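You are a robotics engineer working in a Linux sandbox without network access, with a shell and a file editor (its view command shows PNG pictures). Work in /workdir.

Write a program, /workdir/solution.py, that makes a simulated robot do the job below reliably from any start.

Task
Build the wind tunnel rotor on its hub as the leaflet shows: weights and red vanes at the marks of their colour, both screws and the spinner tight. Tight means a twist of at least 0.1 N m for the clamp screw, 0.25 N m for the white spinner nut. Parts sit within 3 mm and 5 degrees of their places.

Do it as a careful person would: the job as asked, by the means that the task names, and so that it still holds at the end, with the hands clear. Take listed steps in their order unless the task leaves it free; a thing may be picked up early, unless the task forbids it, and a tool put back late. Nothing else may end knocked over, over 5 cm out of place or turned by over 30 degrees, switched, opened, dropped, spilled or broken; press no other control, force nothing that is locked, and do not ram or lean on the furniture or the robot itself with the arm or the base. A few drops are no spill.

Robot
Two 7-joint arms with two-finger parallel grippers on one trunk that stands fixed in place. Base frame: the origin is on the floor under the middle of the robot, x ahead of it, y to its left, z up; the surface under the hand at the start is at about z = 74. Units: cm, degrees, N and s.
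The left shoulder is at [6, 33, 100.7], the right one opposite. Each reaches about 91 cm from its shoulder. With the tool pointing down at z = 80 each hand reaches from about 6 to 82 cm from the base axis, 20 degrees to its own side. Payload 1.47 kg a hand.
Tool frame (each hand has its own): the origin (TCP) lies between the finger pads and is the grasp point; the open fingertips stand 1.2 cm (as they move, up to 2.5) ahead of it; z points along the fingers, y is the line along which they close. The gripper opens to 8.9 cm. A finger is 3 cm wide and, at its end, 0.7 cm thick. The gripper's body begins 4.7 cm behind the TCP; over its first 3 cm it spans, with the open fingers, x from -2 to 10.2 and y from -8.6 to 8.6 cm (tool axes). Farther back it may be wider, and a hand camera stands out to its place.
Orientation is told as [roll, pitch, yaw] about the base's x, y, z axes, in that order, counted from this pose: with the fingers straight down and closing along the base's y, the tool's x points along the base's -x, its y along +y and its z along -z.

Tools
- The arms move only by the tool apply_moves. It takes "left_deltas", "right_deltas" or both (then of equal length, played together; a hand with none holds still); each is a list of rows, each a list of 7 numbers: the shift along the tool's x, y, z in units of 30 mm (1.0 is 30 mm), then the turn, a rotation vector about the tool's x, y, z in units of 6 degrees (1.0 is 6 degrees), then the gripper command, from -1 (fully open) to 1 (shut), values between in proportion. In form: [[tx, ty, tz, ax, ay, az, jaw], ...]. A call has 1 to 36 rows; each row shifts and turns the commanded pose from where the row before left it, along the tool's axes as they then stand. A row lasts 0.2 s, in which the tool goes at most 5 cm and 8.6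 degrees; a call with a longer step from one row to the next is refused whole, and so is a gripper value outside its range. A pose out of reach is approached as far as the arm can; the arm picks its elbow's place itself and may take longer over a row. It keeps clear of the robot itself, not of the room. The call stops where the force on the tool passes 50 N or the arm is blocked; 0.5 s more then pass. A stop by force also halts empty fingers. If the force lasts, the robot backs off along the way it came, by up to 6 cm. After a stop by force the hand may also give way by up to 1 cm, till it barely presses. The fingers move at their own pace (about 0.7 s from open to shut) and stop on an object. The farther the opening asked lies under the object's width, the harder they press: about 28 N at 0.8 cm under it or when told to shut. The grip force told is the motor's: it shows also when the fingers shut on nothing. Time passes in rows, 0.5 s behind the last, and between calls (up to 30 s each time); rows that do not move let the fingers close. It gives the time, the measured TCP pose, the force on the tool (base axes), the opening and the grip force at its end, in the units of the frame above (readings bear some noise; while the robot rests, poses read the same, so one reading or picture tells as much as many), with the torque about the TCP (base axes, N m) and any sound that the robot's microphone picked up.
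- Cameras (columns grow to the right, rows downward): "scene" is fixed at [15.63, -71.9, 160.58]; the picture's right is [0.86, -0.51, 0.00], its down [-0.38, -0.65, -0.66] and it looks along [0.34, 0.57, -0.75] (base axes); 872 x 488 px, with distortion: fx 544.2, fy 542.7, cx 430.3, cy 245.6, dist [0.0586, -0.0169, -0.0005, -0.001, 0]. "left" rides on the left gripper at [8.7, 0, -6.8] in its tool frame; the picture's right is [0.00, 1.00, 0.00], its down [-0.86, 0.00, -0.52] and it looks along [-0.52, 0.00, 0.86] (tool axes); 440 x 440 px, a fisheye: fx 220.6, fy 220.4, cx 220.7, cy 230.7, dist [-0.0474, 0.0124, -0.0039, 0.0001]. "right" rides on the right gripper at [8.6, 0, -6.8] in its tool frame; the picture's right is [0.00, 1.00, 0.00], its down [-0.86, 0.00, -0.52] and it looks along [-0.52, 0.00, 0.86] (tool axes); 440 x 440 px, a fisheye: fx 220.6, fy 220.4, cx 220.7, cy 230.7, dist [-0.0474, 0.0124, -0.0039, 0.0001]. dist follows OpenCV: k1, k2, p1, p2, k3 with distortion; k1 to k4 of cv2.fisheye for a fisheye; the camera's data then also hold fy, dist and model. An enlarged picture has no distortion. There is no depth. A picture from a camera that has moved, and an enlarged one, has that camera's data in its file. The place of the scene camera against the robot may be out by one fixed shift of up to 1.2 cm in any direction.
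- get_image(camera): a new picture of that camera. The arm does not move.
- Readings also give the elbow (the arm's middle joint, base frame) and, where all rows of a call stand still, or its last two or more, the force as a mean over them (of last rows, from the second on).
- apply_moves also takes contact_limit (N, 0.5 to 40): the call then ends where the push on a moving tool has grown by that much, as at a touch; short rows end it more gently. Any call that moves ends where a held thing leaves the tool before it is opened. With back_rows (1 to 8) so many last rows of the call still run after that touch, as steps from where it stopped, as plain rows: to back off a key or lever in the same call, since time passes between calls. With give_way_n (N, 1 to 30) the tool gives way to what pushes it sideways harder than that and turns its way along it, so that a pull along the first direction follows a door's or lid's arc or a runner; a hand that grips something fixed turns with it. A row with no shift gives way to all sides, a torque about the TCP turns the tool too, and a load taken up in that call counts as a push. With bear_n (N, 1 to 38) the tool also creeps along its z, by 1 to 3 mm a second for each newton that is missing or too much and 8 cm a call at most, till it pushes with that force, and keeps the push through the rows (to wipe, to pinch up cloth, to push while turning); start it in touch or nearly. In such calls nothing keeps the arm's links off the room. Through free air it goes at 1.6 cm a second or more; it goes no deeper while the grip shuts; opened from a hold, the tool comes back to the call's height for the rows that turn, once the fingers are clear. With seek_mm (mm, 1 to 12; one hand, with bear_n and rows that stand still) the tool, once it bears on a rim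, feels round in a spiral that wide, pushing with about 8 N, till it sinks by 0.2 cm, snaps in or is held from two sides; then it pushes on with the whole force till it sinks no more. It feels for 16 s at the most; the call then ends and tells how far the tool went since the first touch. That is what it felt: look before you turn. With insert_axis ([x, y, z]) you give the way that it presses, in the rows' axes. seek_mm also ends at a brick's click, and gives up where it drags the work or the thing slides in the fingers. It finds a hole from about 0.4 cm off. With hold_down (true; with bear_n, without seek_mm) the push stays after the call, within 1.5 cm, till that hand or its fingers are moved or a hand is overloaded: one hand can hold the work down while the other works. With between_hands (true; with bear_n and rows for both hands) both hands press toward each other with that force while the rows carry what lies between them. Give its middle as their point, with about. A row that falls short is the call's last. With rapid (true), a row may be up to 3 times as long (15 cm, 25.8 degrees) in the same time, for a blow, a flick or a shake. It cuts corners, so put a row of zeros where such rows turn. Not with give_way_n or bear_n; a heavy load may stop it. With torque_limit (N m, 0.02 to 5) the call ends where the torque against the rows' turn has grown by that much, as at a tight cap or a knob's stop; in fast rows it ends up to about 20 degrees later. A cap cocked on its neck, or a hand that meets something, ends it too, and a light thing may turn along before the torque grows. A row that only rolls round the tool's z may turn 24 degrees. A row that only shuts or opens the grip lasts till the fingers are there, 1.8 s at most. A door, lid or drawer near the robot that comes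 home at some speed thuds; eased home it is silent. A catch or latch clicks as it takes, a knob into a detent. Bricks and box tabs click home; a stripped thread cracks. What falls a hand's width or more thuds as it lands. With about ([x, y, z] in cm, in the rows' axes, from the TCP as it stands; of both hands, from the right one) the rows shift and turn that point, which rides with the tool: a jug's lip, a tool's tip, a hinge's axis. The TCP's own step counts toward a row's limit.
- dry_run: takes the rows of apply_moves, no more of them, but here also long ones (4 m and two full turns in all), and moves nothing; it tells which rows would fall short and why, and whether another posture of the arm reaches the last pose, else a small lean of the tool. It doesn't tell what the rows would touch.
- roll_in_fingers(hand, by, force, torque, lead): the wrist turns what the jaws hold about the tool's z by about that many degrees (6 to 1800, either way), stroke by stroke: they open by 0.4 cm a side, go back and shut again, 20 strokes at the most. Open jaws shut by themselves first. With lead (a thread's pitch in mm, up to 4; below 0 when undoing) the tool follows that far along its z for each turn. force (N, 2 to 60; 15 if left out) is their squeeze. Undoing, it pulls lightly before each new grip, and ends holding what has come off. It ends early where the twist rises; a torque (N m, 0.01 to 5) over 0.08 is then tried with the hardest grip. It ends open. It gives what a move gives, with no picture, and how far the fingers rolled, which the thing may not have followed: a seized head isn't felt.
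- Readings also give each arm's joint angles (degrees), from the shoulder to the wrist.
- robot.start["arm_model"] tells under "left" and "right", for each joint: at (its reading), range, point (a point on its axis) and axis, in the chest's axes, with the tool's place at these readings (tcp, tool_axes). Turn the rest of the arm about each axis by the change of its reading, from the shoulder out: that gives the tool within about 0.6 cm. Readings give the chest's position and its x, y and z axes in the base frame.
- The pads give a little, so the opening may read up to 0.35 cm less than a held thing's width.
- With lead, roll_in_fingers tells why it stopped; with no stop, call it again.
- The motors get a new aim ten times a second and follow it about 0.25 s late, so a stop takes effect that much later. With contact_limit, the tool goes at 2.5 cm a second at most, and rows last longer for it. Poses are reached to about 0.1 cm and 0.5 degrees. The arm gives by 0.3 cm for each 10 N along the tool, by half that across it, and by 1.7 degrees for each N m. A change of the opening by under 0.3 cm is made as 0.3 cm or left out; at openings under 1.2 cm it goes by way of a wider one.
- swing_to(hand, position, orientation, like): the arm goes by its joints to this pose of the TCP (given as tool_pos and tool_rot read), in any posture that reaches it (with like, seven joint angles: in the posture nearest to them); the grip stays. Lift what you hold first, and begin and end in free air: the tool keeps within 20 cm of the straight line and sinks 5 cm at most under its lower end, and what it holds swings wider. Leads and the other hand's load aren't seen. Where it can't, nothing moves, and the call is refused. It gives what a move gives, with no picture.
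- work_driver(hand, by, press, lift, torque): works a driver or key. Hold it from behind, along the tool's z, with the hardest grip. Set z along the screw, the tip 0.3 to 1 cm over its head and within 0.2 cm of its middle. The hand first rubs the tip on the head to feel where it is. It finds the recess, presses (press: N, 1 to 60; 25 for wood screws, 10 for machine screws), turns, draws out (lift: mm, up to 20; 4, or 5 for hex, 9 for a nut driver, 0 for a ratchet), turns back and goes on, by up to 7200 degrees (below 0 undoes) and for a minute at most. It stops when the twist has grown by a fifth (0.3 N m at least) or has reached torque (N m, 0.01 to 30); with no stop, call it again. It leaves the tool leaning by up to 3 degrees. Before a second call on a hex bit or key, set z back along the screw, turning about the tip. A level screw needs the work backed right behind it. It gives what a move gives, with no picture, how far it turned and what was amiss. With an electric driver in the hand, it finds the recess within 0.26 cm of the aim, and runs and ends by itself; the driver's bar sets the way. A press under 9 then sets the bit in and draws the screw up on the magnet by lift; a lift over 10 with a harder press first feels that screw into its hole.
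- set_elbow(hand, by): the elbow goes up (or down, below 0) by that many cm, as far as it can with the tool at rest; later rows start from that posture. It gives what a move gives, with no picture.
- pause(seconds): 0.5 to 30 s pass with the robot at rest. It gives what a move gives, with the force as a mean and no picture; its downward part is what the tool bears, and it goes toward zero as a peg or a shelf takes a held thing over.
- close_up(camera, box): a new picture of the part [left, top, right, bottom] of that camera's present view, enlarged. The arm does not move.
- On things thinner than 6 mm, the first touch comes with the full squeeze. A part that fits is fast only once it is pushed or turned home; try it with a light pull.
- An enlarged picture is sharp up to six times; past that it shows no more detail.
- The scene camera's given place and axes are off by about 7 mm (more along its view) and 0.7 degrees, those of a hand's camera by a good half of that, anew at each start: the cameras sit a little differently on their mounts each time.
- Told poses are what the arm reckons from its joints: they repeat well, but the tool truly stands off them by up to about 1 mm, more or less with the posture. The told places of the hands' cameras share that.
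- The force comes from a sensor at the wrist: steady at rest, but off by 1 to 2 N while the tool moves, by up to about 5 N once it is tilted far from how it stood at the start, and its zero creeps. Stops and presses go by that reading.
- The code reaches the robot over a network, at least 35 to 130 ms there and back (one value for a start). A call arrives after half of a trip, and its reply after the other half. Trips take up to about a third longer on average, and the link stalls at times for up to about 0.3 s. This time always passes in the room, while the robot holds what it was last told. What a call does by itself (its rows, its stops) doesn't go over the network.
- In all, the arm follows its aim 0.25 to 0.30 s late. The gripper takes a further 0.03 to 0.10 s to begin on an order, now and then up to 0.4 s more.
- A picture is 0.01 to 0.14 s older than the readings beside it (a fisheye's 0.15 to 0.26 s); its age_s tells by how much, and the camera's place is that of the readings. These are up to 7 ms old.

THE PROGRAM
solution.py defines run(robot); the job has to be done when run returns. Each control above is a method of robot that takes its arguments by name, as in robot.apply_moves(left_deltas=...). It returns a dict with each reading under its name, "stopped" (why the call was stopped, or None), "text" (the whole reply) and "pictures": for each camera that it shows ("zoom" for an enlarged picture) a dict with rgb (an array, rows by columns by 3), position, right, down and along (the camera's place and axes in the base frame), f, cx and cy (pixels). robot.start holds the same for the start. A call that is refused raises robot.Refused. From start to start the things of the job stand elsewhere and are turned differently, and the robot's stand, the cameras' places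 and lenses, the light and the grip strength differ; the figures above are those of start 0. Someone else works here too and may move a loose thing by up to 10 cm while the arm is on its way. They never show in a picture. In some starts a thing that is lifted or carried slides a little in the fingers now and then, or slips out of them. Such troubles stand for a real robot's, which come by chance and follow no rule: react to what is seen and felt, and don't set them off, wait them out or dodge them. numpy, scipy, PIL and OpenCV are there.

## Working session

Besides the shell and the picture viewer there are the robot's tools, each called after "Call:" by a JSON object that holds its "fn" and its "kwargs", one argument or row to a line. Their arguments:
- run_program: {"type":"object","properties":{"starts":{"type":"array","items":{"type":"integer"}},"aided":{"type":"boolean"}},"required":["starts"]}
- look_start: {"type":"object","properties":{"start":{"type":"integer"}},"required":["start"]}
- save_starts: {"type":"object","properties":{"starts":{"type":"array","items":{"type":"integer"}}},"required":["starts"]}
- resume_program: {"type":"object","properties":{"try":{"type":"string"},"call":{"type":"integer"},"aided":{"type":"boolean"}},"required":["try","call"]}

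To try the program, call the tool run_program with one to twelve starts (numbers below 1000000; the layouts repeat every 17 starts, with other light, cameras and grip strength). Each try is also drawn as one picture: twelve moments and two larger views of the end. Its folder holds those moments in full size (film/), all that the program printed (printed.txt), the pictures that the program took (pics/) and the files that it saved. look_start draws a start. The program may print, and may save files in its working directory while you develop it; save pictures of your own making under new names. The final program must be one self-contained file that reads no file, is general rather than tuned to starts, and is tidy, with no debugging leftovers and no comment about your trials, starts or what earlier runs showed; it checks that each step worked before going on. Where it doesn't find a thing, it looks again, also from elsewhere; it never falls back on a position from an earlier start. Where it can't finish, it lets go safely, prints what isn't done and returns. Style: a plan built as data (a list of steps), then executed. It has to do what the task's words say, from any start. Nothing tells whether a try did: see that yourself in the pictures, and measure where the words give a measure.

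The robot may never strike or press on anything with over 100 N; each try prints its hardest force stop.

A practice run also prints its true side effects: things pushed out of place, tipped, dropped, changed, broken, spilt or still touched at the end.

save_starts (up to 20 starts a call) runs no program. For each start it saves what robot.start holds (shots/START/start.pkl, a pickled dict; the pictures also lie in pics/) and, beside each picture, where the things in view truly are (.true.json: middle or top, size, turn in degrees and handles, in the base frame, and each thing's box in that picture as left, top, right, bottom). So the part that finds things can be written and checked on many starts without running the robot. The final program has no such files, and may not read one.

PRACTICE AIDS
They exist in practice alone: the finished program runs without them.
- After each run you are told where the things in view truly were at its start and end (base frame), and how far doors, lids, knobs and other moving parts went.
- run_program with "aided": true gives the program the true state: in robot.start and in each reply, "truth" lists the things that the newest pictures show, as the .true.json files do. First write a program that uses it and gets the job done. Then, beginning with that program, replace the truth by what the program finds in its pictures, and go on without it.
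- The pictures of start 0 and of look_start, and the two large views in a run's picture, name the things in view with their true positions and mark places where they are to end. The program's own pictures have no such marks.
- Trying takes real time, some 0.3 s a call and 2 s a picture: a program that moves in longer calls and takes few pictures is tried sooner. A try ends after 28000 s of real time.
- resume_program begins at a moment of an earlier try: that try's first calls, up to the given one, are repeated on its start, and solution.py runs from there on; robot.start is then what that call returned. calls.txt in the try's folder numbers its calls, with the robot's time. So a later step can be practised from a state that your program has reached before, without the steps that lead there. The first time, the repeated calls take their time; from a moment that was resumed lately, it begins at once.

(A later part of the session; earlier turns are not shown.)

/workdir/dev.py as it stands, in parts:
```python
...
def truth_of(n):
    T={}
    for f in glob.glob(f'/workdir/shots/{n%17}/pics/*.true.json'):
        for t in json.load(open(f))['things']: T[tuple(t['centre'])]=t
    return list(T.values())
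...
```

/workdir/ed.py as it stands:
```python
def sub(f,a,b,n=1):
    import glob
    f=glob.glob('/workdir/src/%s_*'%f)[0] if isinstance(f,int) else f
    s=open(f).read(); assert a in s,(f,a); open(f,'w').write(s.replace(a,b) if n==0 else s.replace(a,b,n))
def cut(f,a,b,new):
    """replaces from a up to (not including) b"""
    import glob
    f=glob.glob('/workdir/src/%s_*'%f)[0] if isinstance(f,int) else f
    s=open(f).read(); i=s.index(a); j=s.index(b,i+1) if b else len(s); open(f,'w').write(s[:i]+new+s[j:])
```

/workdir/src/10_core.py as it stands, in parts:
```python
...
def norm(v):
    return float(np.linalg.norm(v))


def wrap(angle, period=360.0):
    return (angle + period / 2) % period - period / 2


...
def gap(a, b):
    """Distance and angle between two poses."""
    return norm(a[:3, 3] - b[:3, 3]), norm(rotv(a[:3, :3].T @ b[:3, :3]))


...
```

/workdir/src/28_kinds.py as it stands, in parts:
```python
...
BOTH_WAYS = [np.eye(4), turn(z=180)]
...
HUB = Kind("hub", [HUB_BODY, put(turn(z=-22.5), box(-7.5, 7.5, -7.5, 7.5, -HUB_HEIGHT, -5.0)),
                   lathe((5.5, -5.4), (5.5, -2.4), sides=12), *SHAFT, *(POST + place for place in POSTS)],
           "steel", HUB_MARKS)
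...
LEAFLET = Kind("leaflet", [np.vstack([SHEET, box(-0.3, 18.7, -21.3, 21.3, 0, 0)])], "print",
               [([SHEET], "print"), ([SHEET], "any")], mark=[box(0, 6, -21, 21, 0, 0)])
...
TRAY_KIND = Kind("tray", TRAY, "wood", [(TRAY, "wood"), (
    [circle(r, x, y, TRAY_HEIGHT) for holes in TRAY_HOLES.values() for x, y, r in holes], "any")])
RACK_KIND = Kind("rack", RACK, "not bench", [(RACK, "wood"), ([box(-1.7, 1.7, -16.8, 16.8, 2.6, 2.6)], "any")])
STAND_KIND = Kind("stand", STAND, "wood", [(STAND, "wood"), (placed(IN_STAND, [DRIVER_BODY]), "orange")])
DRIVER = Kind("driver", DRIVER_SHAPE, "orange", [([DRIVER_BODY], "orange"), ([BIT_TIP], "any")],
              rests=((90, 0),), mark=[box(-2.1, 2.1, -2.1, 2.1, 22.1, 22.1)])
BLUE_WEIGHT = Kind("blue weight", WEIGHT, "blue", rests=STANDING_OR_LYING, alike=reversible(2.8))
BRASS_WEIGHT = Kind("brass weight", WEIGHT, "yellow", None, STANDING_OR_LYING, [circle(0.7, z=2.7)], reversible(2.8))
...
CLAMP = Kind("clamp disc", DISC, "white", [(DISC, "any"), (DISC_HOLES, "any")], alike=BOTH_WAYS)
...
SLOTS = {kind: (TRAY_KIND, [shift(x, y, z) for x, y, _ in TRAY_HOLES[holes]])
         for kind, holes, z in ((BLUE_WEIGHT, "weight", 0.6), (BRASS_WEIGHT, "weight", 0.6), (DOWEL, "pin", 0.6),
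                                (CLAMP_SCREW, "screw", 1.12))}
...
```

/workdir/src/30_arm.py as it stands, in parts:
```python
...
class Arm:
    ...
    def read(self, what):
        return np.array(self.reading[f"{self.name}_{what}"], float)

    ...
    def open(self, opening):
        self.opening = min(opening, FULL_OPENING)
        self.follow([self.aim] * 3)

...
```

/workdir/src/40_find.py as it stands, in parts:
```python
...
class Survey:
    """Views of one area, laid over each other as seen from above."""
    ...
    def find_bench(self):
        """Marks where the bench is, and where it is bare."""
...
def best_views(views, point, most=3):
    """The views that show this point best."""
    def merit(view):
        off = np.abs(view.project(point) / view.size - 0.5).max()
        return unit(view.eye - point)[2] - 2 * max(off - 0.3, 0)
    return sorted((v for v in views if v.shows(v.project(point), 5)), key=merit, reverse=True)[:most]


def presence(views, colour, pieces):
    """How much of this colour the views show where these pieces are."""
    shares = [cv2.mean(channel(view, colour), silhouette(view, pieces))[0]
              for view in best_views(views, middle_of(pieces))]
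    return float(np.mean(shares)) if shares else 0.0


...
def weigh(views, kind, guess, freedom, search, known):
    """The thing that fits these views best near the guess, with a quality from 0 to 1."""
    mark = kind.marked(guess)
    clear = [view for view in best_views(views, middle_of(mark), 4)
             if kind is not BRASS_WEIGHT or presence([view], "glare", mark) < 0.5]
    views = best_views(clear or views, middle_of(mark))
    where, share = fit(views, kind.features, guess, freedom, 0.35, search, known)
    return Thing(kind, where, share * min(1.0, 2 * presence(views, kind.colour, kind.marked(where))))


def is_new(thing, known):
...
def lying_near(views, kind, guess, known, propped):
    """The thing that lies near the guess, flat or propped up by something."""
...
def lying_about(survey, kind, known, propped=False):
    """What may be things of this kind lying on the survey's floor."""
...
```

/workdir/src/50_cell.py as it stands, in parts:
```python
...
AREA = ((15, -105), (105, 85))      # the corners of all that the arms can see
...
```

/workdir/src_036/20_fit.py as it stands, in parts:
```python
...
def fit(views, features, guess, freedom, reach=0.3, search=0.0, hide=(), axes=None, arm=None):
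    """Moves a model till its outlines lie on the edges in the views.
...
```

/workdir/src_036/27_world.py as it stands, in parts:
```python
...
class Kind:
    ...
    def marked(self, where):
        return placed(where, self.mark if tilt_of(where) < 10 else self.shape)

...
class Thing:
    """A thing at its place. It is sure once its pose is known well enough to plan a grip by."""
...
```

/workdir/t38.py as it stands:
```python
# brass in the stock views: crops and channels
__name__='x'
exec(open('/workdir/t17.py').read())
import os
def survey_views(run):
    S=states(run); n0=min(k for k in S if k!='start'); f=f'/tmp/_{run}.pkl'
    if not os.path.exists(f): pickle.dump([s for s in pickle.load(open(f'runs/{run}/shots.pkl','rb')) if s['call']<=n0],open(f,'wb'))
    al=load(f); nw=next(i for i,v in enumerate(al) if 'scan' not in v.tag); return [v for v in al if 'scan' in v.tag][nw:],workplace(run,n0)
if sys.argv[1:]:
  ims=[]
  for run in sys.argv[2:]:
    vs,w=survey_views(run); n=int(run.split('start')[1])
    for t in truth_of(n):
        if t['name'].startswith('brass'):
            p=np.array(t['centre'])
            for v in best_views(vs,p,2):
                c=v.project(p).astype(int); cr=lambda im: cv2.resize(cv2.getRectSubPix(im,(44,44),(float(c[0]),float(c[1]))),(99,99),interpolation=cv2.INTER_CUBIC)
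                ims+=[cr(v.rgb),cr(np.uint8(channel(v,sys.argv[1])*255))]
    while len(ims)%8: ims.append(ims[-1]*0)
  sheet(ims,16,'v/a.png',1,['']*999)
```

```bash
cd /workdir && export OMP_NUM_THREADS=1; cat src/25_models.py; cat > t71.py <<'E'
# the tray in the stock views: both ways
import sys; runs=sys.argv[1:]; sys.argv=['x']
exec(open('/workdir/t38.py').read())
np.set_printoptions(precision=2,suppress=True)
for run in runs:
    vs,w=survey_views(run); n=int(run.split('start')[1]); kn=[t for t in w.things if t.kind in (HUB,LEAFLET,STAND_KIND,DRIVER,CLAMP,RACK_KIND)]
    tr=[t for t in w.things if t.kind is TRAY_KIND][0]
    T=[np.array(t['centre']) for t in truth_of(n) if 'weight' in t['name']]
    out=[]
    for way in BOTH_WAYS:
        wh=tr.where@way
        hit=sum(any(norm((c-(wh@s)[:3,3])[:2])<1 for c in T) for s in SLOTS[BLUE_WEIGHT][1])
        t=lying_near(vs,TRAY_KIND,wh,kn,False)
        V=best_views(vs,t.middle)
        sh=fit(V,TRAY_KIND.features[1:],t.where,(.2,.2,0,0,0,1),.15,0,kn)[1]
        pres=sum(presence(vs,k.colour,k.marked(t.where@s)) for k in (BLUE_WEIGHT,BRASS_WEIGHT) for s in SLOTS[k][1])
        out.append(f'hit{hit} q{t.quality:.2f} holes{sh:.2f} pres{pres:.2f}')
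    print(run,' | '.join(out),flush=True)
E
R=$(cd runs; ls -d 032_* 037_* 026_*); echo $R | xargs -n 18 -P 2 python3 t71.py
```

```text
# ------------------------------------------------------------------ models

BENCH = 74.0
FULL_OPENING = 8.87


def tip_of(opening):
    """How far the fingertips stand ahead of the TCP."""
    return math.sqrt(5.47 ** 2 - (opening / 2 - 0.85) ** 2) - 2.93


def finger_pieces(opening):
    """Both fingers with their links, in the tool's frame."""
    t, y = tip_of(opening), opening / 2
    one = [box(-1.55, 1.55, y, y + 0.7, t - 4.0, t),
           box(-0.8, 0.8, y, y + 1.35, t - 4.6, t - 0.9),
           np.vstack([box(-1.45, 1.45, y + 0.3, y + 1.7, t - 4.1, t - 4.1),
                      box(-1.45, 1.45, 0.75 * y + 0.3, y + 2.0, -4.7, -4.7),
                      box(-0.8, 0.8, y + 2, 5.35 + 0.74 * y, -4.7 - 0.55 * y, -3.5 - 0.7 * y)])]
    return one + [piece * (1, -1, 1) for piece in one]


PALM = box(-2.3, 2.4, -5.1, 5.1, -8, -4.7)
HAND_BODY = [np.vstack([box(-2.3, 2.3, -5.1, 5.1, -4.7, -4.7), box(-3.8, 3.8, -4.8, 4.8, -15, -15)]),
             box(-5.8, -3.0, -2.2, 2.2, -12, -8),
             np.vstack([box(7.3, 11, -1.3, 1.3, -9.9, -6.4), box(3, 4, -0.6, 0.6, -13, -11.5)]),
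             lathe((4.6, -15), (5.0, -29), sides=8)]
FOREARM_SHAPE = [np.vstack([put(turn(x=90), lathe((4.5, -8.2), (4.5, 8.2), sides=12)), lathe((5.3, 17), sides=12)]),
                 lathe((5.3, 17), (8, 38), sides=12)]

HUB_HEIGHT = 6.6
BOLT_CIRCLE, SOCKET_CIRCLE, SWEEP = 3.6, 6.8, 16.6
SHAFT_TOP, POST_HEIGHT = 7.9, 1.4
SHAFT = [lathe((0.77, 0), (0.77, 6.35), (0.5, 6.55)), lathe((0.5, 6.5), (0.5, SHAFT_TOP))]
POST = lathe((0.62, 0), (0.62, POST_HEIGHT), sides=12)
HUB_BODY = lathe((8.4, -2.4), (8.4, 0), sides=48)
HUB_RINGS = [ray(22.5 + 90 * k, BOLT_CIRCLE) for k in range(4)]
PIN_HOLES = [ray(angle, BOLT_CIRCLE) for angle in (-22.5, 157.5)]
POSTS = [ray(angle, BOLT_CIRCLE) for angle in (67.5, 247.5)]
SOCKETS = [turn(z=45 * k) @ shift(x=SOCKET_CIRCLE) for k in range(8)]
RED_MARKS = [box(s * 5.51, s * 8.1, u * 0.757, u * 1.542, 0, 0) for s in (1, -1) for u in (1, -1)]
HUB_MARKS = [([lathe((1.234, 0)) + p for p in HUB_RINGS], "vivid"), (RED_MARKS, "red")]

BLADE_AXIS = shift(z=0.7)


def blade_pieces():
    stations = ((1.2, 0.5, 0.45), (1.78, 0.62, 0.42), (2.47, 0.9, 0.33), (3.8, 1.91, 0.3),
                (4.84, 1.92, 0.3), (8.36, 1.64, 0.17), (9.29, 1.39, 0.13), (9.81, 0.92, 0.08))
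    a = np.radians(np.arange(0, 360, 22.5))
    cuts = [put(shift(x, 0, 0.7) @ turn(x=blade_twist(x)), np.c_[0 * a, c * np.cos(a), t * np.sin(a)])
            for x, c, t in stations]
    return [np.vstack(cuts[:2]), np.vstack(cuts[1:3]), np.vstack(cuts[2:])]


def blade_twist(x):
    return 38.3 - 2.76 * (x - 1.3)


# A vane's origin is under the middle of its root block; x runs to the tip.
BLOCK = soft_box(-1.2, 1.2, -0.9, 0.9, 0, 1.38, 0.07)
TENON = np.vstack([box(-0.9, 0.9, -0.5, 0.5, -1.66, 0), box(-0.75, 0.75, -0.35, 0.35, -1.81, 0)])
BLADE = blade_pieces()
VANE = [BLOCK, TENON, *BLADE]
BALANCE_POINT = 2.6

# Round parts have their origin in the middle of their foot.
WEIGHT = [lathe((0.6, 0), (0.7, 0.1), (0.7, 2.7), (0.6, 2.8))]
PIN = [lathe((0.45, 0), (0.6, 0.18), (0.6, 4.22), (0.45, 4.4))]
SHANK, HEAD = 1.0, 0.55
SCREW = [lathe((0.22, 0), (0.29, 0.08), (0.29, SHANK)),
         lathe((0.5, SHANK), (0.54, SHANK + 0.05), (0.54, SHANK + HEAD - 0.15), (0.42, SHANK + HEAD))]
DISC_THICKNESS = 0.32
DISC = [lathe((7.8, 0), (7.8, DISC_THICKNESS), sides=64), lathe((1.9, DISC_THICKNESS), (1.9, 2.0), (1.8, 2.1))]
YELLOW_RING = [lathe((2.6, 0), (2.7, 0.1), (2.7, 1.7), (2.6, 1.8))]
GREEN_RING = [lathe((2.6, 0), (2.7, 0.1), (2.7, 1.2), (2.6, 1.3))]
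SPINNER = [lathe((2.7, 0), (2.7, 1.6)),
           lathe((2.6, 1.6), (2.3, 3.0), (1.8, 4.1), (1.0, 5.1), (0.15, 5.6))]

TRAY_HEIGHT = 1.5
TRAY = [soft_box(-8.4, 8.4, -4.2, 4.2, 0, TRAY_HEIGHT, 0.05)]
RACK_HEIGHT = 2.6
RACK = [soft_box(-1.7, 1.7, -16.8, 16.8, 0, RACK_HEIGHT, 0.05), box(1.7, 8.0, -16.8, 16.8, 0, 0.4)]
RACK_SLOTS = [shift(0, 4.2 * (k - 3.5), RACK_HEIGHT) for k in range(8)]
STAND_HEIGHT = 7.0
STAND = [box(-3.4, 3.4, -5.2, 5.2, 0, STAND_HEIGHT)]

# The driver's origin is the tip of its bit.
DRIVER_BODY = soft_box(-2.1, 2.1, -2.1, 2.1, 11.5, 22.1, 0.6)
BIT_TIP = lathe((0.04, 0), (0.28, 0.75), (0.28, 2.0))
DRIVER_SHAPE = [DRIVER_BODY, BIT_TIP, lathe((0.32, 2.0), (0.32, 8.6), sides=12),
                lathe((0.55, 8.6), (1.45, 9.5), (1.45, 11.4), sides=12), box(-3.15, 3.15, -0.4, 0.4, 10.0, 10.8)]
IN_STAND = shift(z=0.5)
032_start50 hit0 q0.59 holes0.92 pres0.00 | hit0 q0.53 holes0.56 pres0.00
026_start32 hit2 q0.71 holes0.86 pres1.14 | hit0 q0.54 holes0.57 pres0.00
032_start51 hit2 q0.63 holes0.82 pres1.55 | hit0 q0.57 holes0.58 pres0.00
026_start33 hit0 q0.64 holes0.92 pres0.01 | hit0 q0.55 holes0.59 pres0.00
032_start52 hit2 q0.58 holes0.89 pres1.56 | hit0 q0.58 holes0.66 pres0.00
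026_start34 hit2 q0.64 holes0.84 pres1.29 | hit0 q0.55 holes0.57 pres0.00
032_start53 hit0 q0.57 holes0.85 pres0.00 | hit0 q0.48 holes0.55 pres0.00
026_start35 hit2 q0.68 holes0.89 pres1.44 | hit0 q0.56 holes0.62 pres0.00
032_start54 hit1 q0.67 holes0.93 pres0.62 | hit0 q0.50 holes0.58 pres0.00
026_start36 hit0 q0.62 holes0.92 pres0.00 | hit0 q0.52 holes0.54 pres0.00
032_start55 hit1 q0.66 holes0.92 pres0.84 | hit0 q0.49 holes0.55 pres0.00
026_start37 hit1 q0.61 holes0.70 pres0.60 | hit0 q0.48 holes0.42 pres0.00
037_start68 hit2 q0.61 holes0.85 pres1.20 | hit0 q0.55 holes0.61 pres0.00
026_start38 hit1 q0.71 holes0.92 pres0.62 | hit0 q0.53 holes0.53 pres0.00
037_start69 hit2 q0.75 holes0.87 pres0.86 | hit0 q0.57 holes0.60 pres0.00
026_start39 hit2 q0.61 holes0.79 pres1.47 | hit0 q0.48 holes0.48 pres0.00
037_start70 hit0 q0.52 holes0.85 pres0.00 | hit0 q0.44 holes0.52 pres0.00
026_start40 hit1 q0.74 holes0.92 pres0.91 | hit0 q0.57 holes0.57 pres0.00
037_start71 hit1 q0.71 holes0.95 pres0.62 | hit0 q0.52 holes0.60 pres0.00
026_start41 hit0 q0.67 holes0.94 pres0.00 | hit0 q0.51 holes0.51 pres0.00
037_start72 hit1 q0.71 holes0.92 pres0.32 | hit0 q0.51 holes0.52 pres0.00
026_start42 hit1 q0.61 holes0.82 pres0.77 | hit0 q0.52 holes0.59 pres0.00
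037_start73 hit2 q0.66 holes0.78 pres1.47 | hit0 q0.50 holes0.47 pres0.00
026_start43 hit2 q0.72 holes0.85 pres0.83 | hit0 q0.56 holes0.54 pres0.00
037_start74 hit1 q0.68 holes0.84 pres0.82 | hit0 q0.53 holes0.52 pres0.00
032_start44 hit1 q0.58 holes0.88 pres0.94 | hit0 q0.56 holes0.56 pres0.00
037_start75 hit0 q0.72 holes0.94 pres0.00 | hit0 q0.52 holes0.55 pres0.00
032_start45 hit2 q0.69 holes0.86 pres1.46 | hit0 q0.57 holes0.63 pres0.00
037_start76 hit1 q0.62 holes0.80 pres0.46 | hit0 q0.48 holes0.49 pres0.00
032_start46 hit0 q0.64 holes0.82 pres0.00 | hit0 q0.57 holes0.62 pres0.00
037_start77 hit2 q0.63 holes0.85 pres1.52 | hit0 q0.57 holes0.58 pres0.00
032_start47 hit1 q0.64 holes0.85 pres0.57 | hit0 q0.54 holes0.60 pres0.00
037_start78 hit1 q0.56 holes0.88 pres0.34 | hit0 q0.54 holes0.59 pres0.00
032_start48 hit0 q0.67 holes0.96 pres0.00 | hit0 q0.60 holes0.52 pres0.00
037_start79 hit0 q0.58 holes0.58 pres0.00 | hit2 q0.57 holes0.86 pres1.59
032_start49 hit2 q0.66 holes0.83 pres1.14 | hit0 q0.54 holes0.56 pres0.00
```

```bash
cd /workdir && export OMP_NUM_THREADS=1; cat > t72.py <<'E'
# rack and disc in the stock views: other ways round
import sys; runs=sys.argv[1:]; sys.argv=['x']
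exec(open('/workdir/t38.py').read())
np.set_printoptions(precision=2,suppress=True)
for run in runs:
    vs,w=survey_views(run); kn=[t for t in w.things if t.kind in (HUB,LEAFLET,STAND_KIND,DRIVER)]
    out=[]
    Sv=Survey(vs,*AREA,kn).find_bench(); L=sorted(lying_about(Sv,RACK_KIND,kn),key=lambda t:-t.quality)
    o=next((t for t in L if gap(t.where,L[0].where)[1]>10 or gap(t.where,L[0].where)[0]>1),None)
    out.append(f'rack {L[0].quality:.2f} {o.quality if o else 0:.2f}')
    L=sorted(lying_about(Sv,CLAMP,kn),key=lambda t:-t.quality)
    o=next((t for t in L if abs(wrap(gap(t.where,L[0].where)[1],180))>10),None)
    hs=[fit(best_views(vs,t.middle),CLAMP.features[1:],t.where,(.2,.2,0,0,0,1),.15,0,kn)[1] for t in (L[0],o)]
    out.append(f'disc {L[0].quality:.2f} {o.quality:.2f} ang{gap(o.where,L[0].where)[1]:.0f} holes {hs[0]:.2f} {hs[1]:.2f}')
    print(run,' | '.join(out),flush=True)
E
R=$(cd runs; ls -d 032_* 037_*); echo $R | xargs -n 12 -P 2 python3 t72.py
```

```text
032_start44 rack 0.76 0.25 | disc 0.85 0.74 ang84 holes 0.83 0.31
037_start68 rack 0.74 0.50 | disc 0.91 0.75 ang84 holes 0.93 0.35
032_start45 rack 0.71 0.29 | disc 0.88 0.74 ang95 holes 0.94 0.35
037_start69 rack 0.74 0.52 | disc 0.93 0.78 ang39 holes 0.93 0.00
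032_start46 rack 0.71 0.25 | disc 0.76 0.66 ang95 holes 0.81 0.34
037_start70 rack 0.72 0.29 | disc 0.71 0.58 ang93 holes 0.68 0.31
032_start47 rack 0.74 0.28 | disc 0.84 0.75 ang95 holes 0.80 0.29
037_start71 rack 0.65 0.27 | disc 0.89 0.78 ang96 holes 0.99 0.35
032_start48 rack 0.70 0.33 | disc 0.84 0.67 ang42 holes 0.94 0.00
037_start72 rack 0.67 0.19 | disc 0.98 0.81 ang85 holes 0.97 0.38
032_start49 rack 0.68 0.16 | disc 0.85 0.74 ang84 holes 0.81 0.32
037_start73 rack 0.69 0.54 | disc 0.77 0.66 ang95 holes 0.77 0.34
032_start50 rack 0.66 0.29 | disc 0.91 0.78 ang84 holes 0.96 0.37
037_start74 rack 0.72 0.28 | disc 0.85 0.75 ang95 holes 0.77 0.34
032_start51 rack 0.75 0.50 | disc 0.84 0.73 ang84 holes 0.80 0.31
037_start75 rack 0.74 0.25 | disc 0.94 0.82 ang85 holes 0.94 0.39
032_start52 rack 0.74 0.26 | disc 0.92 0.78 ang84 holes 0.93 0.34
037_start76 rack 0.59 0.19 | disc 0.81 0.69 ang95 holes 0.85 0.31
032_start53 rack 0.70 0.31 | disc 0.85 0.71 ang83 holes 0.83 0.32
037_start77 rack 0.67 0.17 | disc 0.91 0.81 ang84 holes 0.78 0.29
032_start54 rack 0.66 0.31 | disc 0.91 0.80 ang85 holes 0.94 0.39
037_start78 rack 0.76 0.27 | disc 0.80 0.72 ang85 holes 0.72 0.30
032_start55 rack 0.68 0.15 | disc 0.79 0.71 ang84 holes 0.85 0.32
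037_start79 rack 0.67 0.29 | disc 0.84 0.72 ang94 holes 0.87 0.33
```

```bash
cd /workdir && export OMP_NUM_THREADS=1; PYTHONPATH=. python3 - <<'E'
from ed import *
sub(40,"""    where, share = fit(views, kind.features, guess, freedom, 0.35, search, known)
    return Thing(kind""","""    where, share = fit(views, kind.features, guess, freedom, 0.35, search, known)
    if kind in (TRAY_KIND, CLAMP):      # only their holes tell which way round they lie
        share = (share + fit(views, kind.features[1:], where, (0.2, 0.2, 0, 0, 0, 1), 0.15, 0, known)[1]) / 2
    return Thing(kind""")
E
cat pk.py; cat t56.py; grep -ah "sight clamp" runs/037_*/log.txt | cut -c1-120
```

```text
# pk.py run:idx,idx run:idx ... [cols] [scale]
exec(open('/workdir/dev.py').read())
def shot(run,idx):
    S=pickle.load(open(f'/workdir/runs/{run}/shots.pkl','rb')); pickle.dump([S[i] for i in idx],open('/tmp/_s.pkl','wb')); return load('/tmp/_s.pkl')
def ids(s): return [i for p in s.split(',') for i in range(int(p.split('-')[0]),int(p.split('-')[-1])+1)]
if __name__=='__main__':
    ims=[];L=[]; o=[float(a) for a in sys.argv[1:] if ':' not in a]
    for a in sys.argv[1:]:
        if ':' in a:
            r,s=a.split(':')
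            for i,v in zip(ids(s),shot(r,ids(s))): ims.append(draw(v,[(KINDS[k],p) for k,p in v.extra['fits']],1)); L.append(f'{r[9:]}:{i} '+v.tag[-22:])
    sheet(ims,int(o[0]) if o else 4,'v/a.png',o[1] if len(o)>1 else .7,L)
# disc load checks replayed
exec(open('pk.py').read().split("if __name")[0])
import re,os
def cases():
    if os.path.exists('data/dl.pkl'): return pickle.load(open('data/dl.pkl','rb'))
    out=[]
    for f in sorted(sum((glob.glob(f'runs/{r}_*/log.txt') for r in ('024','025','026','032','036')),[])):
        kind=None; S=None
        for l in open(f):
            m=re.match(r'\[(\d+) .*? p(\d+)\] (.*)',l)
            if not m: continue
            n,p,t=m.groups(); p=int(p)
            if t.startswith('route'): kind=t.split()[1]
            if kind=='clamp' and t.startswith('load'):
                v=[float(x) for x in re.findall(r'-?\d+\.\d*',t)]; S=S or pickle.load(open(f[:-7]+'shots.pkl','rb'))
                if t.startswith('load '): out.append([f.split('/')[1],int(n),p,[S[p-1]],v,S[p-2]])
                else: out[-1][3]+=S[p-2:p]
    pickle.dump(out,open('data/dl.pkl','wb')); return out
np.set_printoptions(precision=2)
if __name__=='__main__':
  for run,n,p,s,v,prev in cases():
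    pickle.dump(s,open('/tmp/_h.pkl','wb')); vs=load('/tmp/_h.pkl'); a=vs[0]
    if not prev['fits'] or 'sight' not in prev['tag']: continue
    nom=a.tool@inv(prev['tool'])@prev['fits'][-1][1]; r=inv(a.tool)@nom; r[1,3]=0; nom=a.tool@r
    pitch=tilt_of(a.tool,-EZ); out=''
    for F in (CLAMP.features,[(DISC,'any'),(DISC_HOLES,'any')]):
        w,sh=fit([a],F,nom,(.08,.05,.1,0,0,2),.2,.5,(),a.tool[:3,:3]); out+=f' | {(inv(a.tool)@w-r)[:3,3]} {sh:.2f}'
    print(run,p,'%2.0f'%pitch,len(s),v[4],out)
[397 820s r868 p86] sight clamp disc [0.02 0.1 ] 0.11 0.83
[399 824s r871 p87] sight clamp disc [ 0.16 -0.2 ] 1.36 0.48
[576 1269s r1296 p118] sight clamp disc [-0.   -0.01] 0.11 0.75
[578 1274s r1299 p119] sight clamp disc [-0.15 -0.09] 1.72 0.49
[560 1285s r1340 p120] sight clamp disc [0.03 0.11] 0.14 0.93
[562 1289s r1344 p121] sight clamp disc [-0.04 -0.01] 0.14 0.51
[363 758s r825 p76] sight clamp disc [0.05 0.05] 0.35 0.54
[365 762s r829 p77] sight clamp disc [-0.07 -0.12] 1.49 0.40
[524 1155s r1208 p106] sight clamp disc [-0.02  0.08] 0.70 0.61
[526 1159s r1211 p107] sight clamp disc [-0.24 -0.05] 1.99 0.42
[431 907s r940 p97] sight clamp disc [0.07 0.05] 0.98 0.59
[433 911s r944 p98] sight clamp disc [0.01 0.16] 0.00 0.46
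[604 1346s r1352 p130] sight clamp disc [ 0.02 -0.07] 0.16 0.85
[606 1350s r1355 p131] sight clamp disc [-0.09 -0.05] 1.20 0.52
[299 590s r644 p67] sight clamp disc [ 0.05 -0.01] 0.26 0.95
[301 594s r648 p68] sight clamp disc [0.01 0.09] 0.64 0.81
[538 1160s r1203 p116] sight clamp disc [ 0.03 -0.08] 0.09 0.92
[540 1164s r1206 p117] sight clamp disc [0.02 0.04] 0.10 0.76
[302 605s r641 p70] sight clamp disc [0.16 0.13] 0.24 0.66
[304 609s r644 p71] sight clamp disc [-0.06  0.18] 0.07 0.30
[306 611s r647 p72] sight clamp disc [0.04 0.01] 0.24 0.63
[308 615s r650 p73] sight clamp disc [-0.02  0.31] 2.75 0.44
[524 1135s r1174 p109] sight clamp disc [0.01 0.1 ] 0.05 0.70
[526 1140s r1178 p110] sight clamp disc [0.02 0.1 ] 0.61 0.38
[365 746s r803 p81] sight clamp disc [ 0.19 -0.06] 0.70 0.61
[367 750s r807 p82] sight clamp disc [-0.13  0.04] 0.20 0.86
[555 1198s r1245 p119] sight clamp disc [0.04 0.06] 0.27 0.61
[557 1202s r1248 p120] sight clamp disc [-0.09  0.06] 1.72 0.47
[615 1321s r1342 p124] sight clamp disc [ 0.07 -0.29] 0.20 0.61
[617 1326s r1345 p125] sight clamp disc [ 0.02 -0.05] 1.48 0.42
[359 687s r747 p80] sight clamp disc [-0.09  0.01] 0.02 0.56
[361 691s r751 p81] sight clamp disc [-0.05 -0.03] 1.49 0.41
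[516 1068s r1127 p110] sight clamp disc [-0.06  0.06] 0.81 0.62
[518 1072s r1130 p111] sight clamp disc [0.13 0.16] 1.06 0.38
[523 1127s r1161 p112] sight clamp disc [0.2 0.1] 0.87 0.53
[525 1131s r1165 p113] sight clamp disc [-0.24  0.08] 2.37 0.40
[767 1606s r1569 p177] sight clamp disc [ 0.02 -0.13] 0.19 0.80
[769 1610s r1573 p178] sight clamp disc [-0.04  0.  ] 1.87 0.50
```

```bash
cd /workdir && export OMP_NUM_THREADS=1; grep -a "sight clamp" runs/037_*/log.txt | cut -c1-100 | sed -n '19,22p;35,36p'; python3 pk.py 037_start75:69-72 037_start79:111-112 3 1
```

```text
runs/037_start73/log.txt:[302 605s r641 p70] sight clamp disc [0.16 0.13] 0.24 0.66
runs/037_start73/log.txt:[304 609s r644 p71] sight clamp disc [-0.06  0.18] 0.07 0.30
runs/037_start73/log.txt:[306 611s r647 p72] sight clamp disc [0.04 0.01] 0.24 0.63
runs/037_start73/log.txt:[308 615s r650 p73] sight clamp disc [-0.02  0.31] 2.75 0.44
runs/037_start78/log.txt:[523 1127s r1161 p112] sight clamp disc [0.2 0.1] 0.87 0.53
runs/037_start78/log.txt:[525 1131s r1165 p113] sight clamp disc [-0.24  0.08] 2.37 0.40
```

View /workdir/v/a.png

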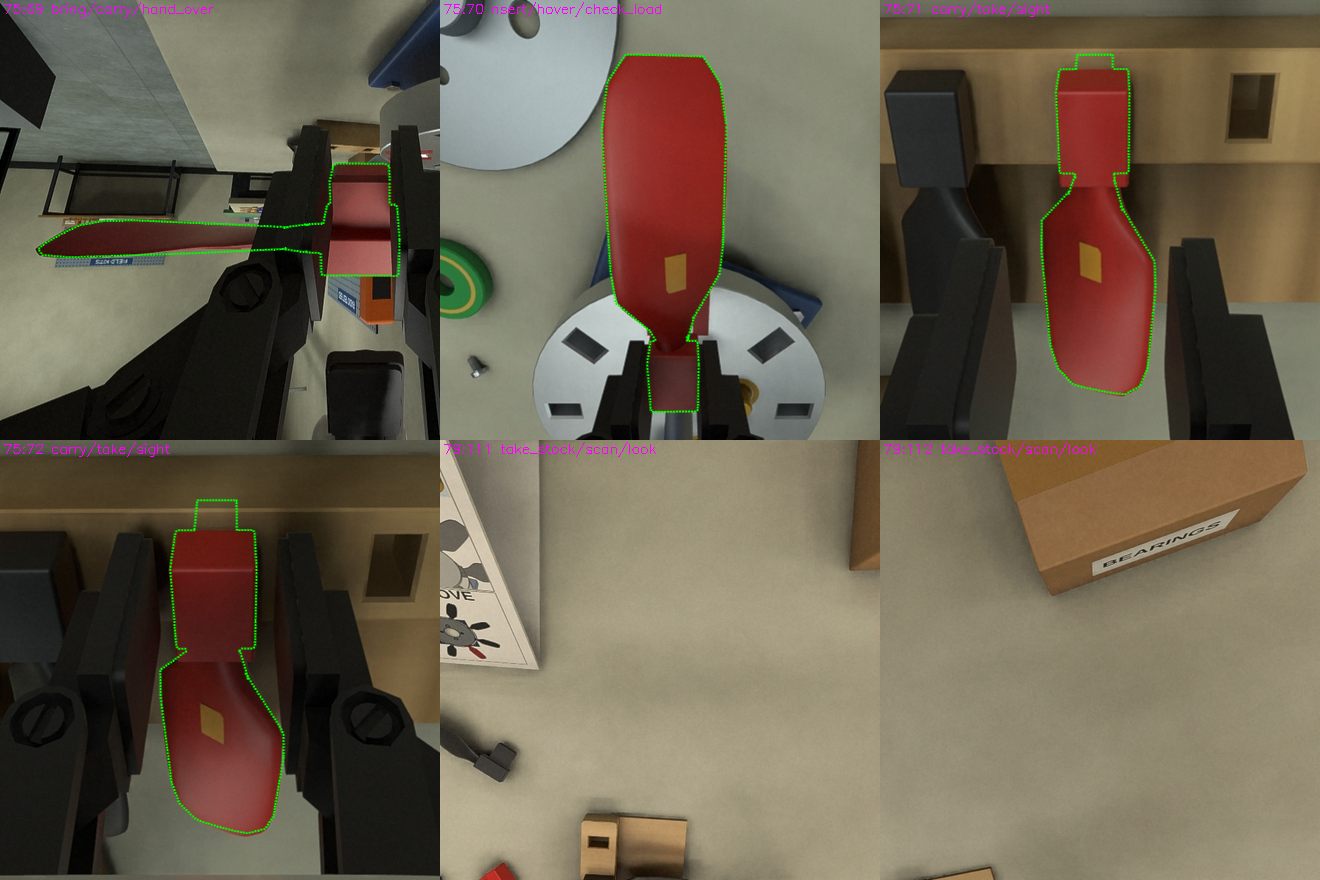

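```bash
cd /workdir && export OMP_NUM_THREADS=1; python3 pk.py 037_start73:69-72 037_start78:111-112 3 1
```

```text
(no output)
```

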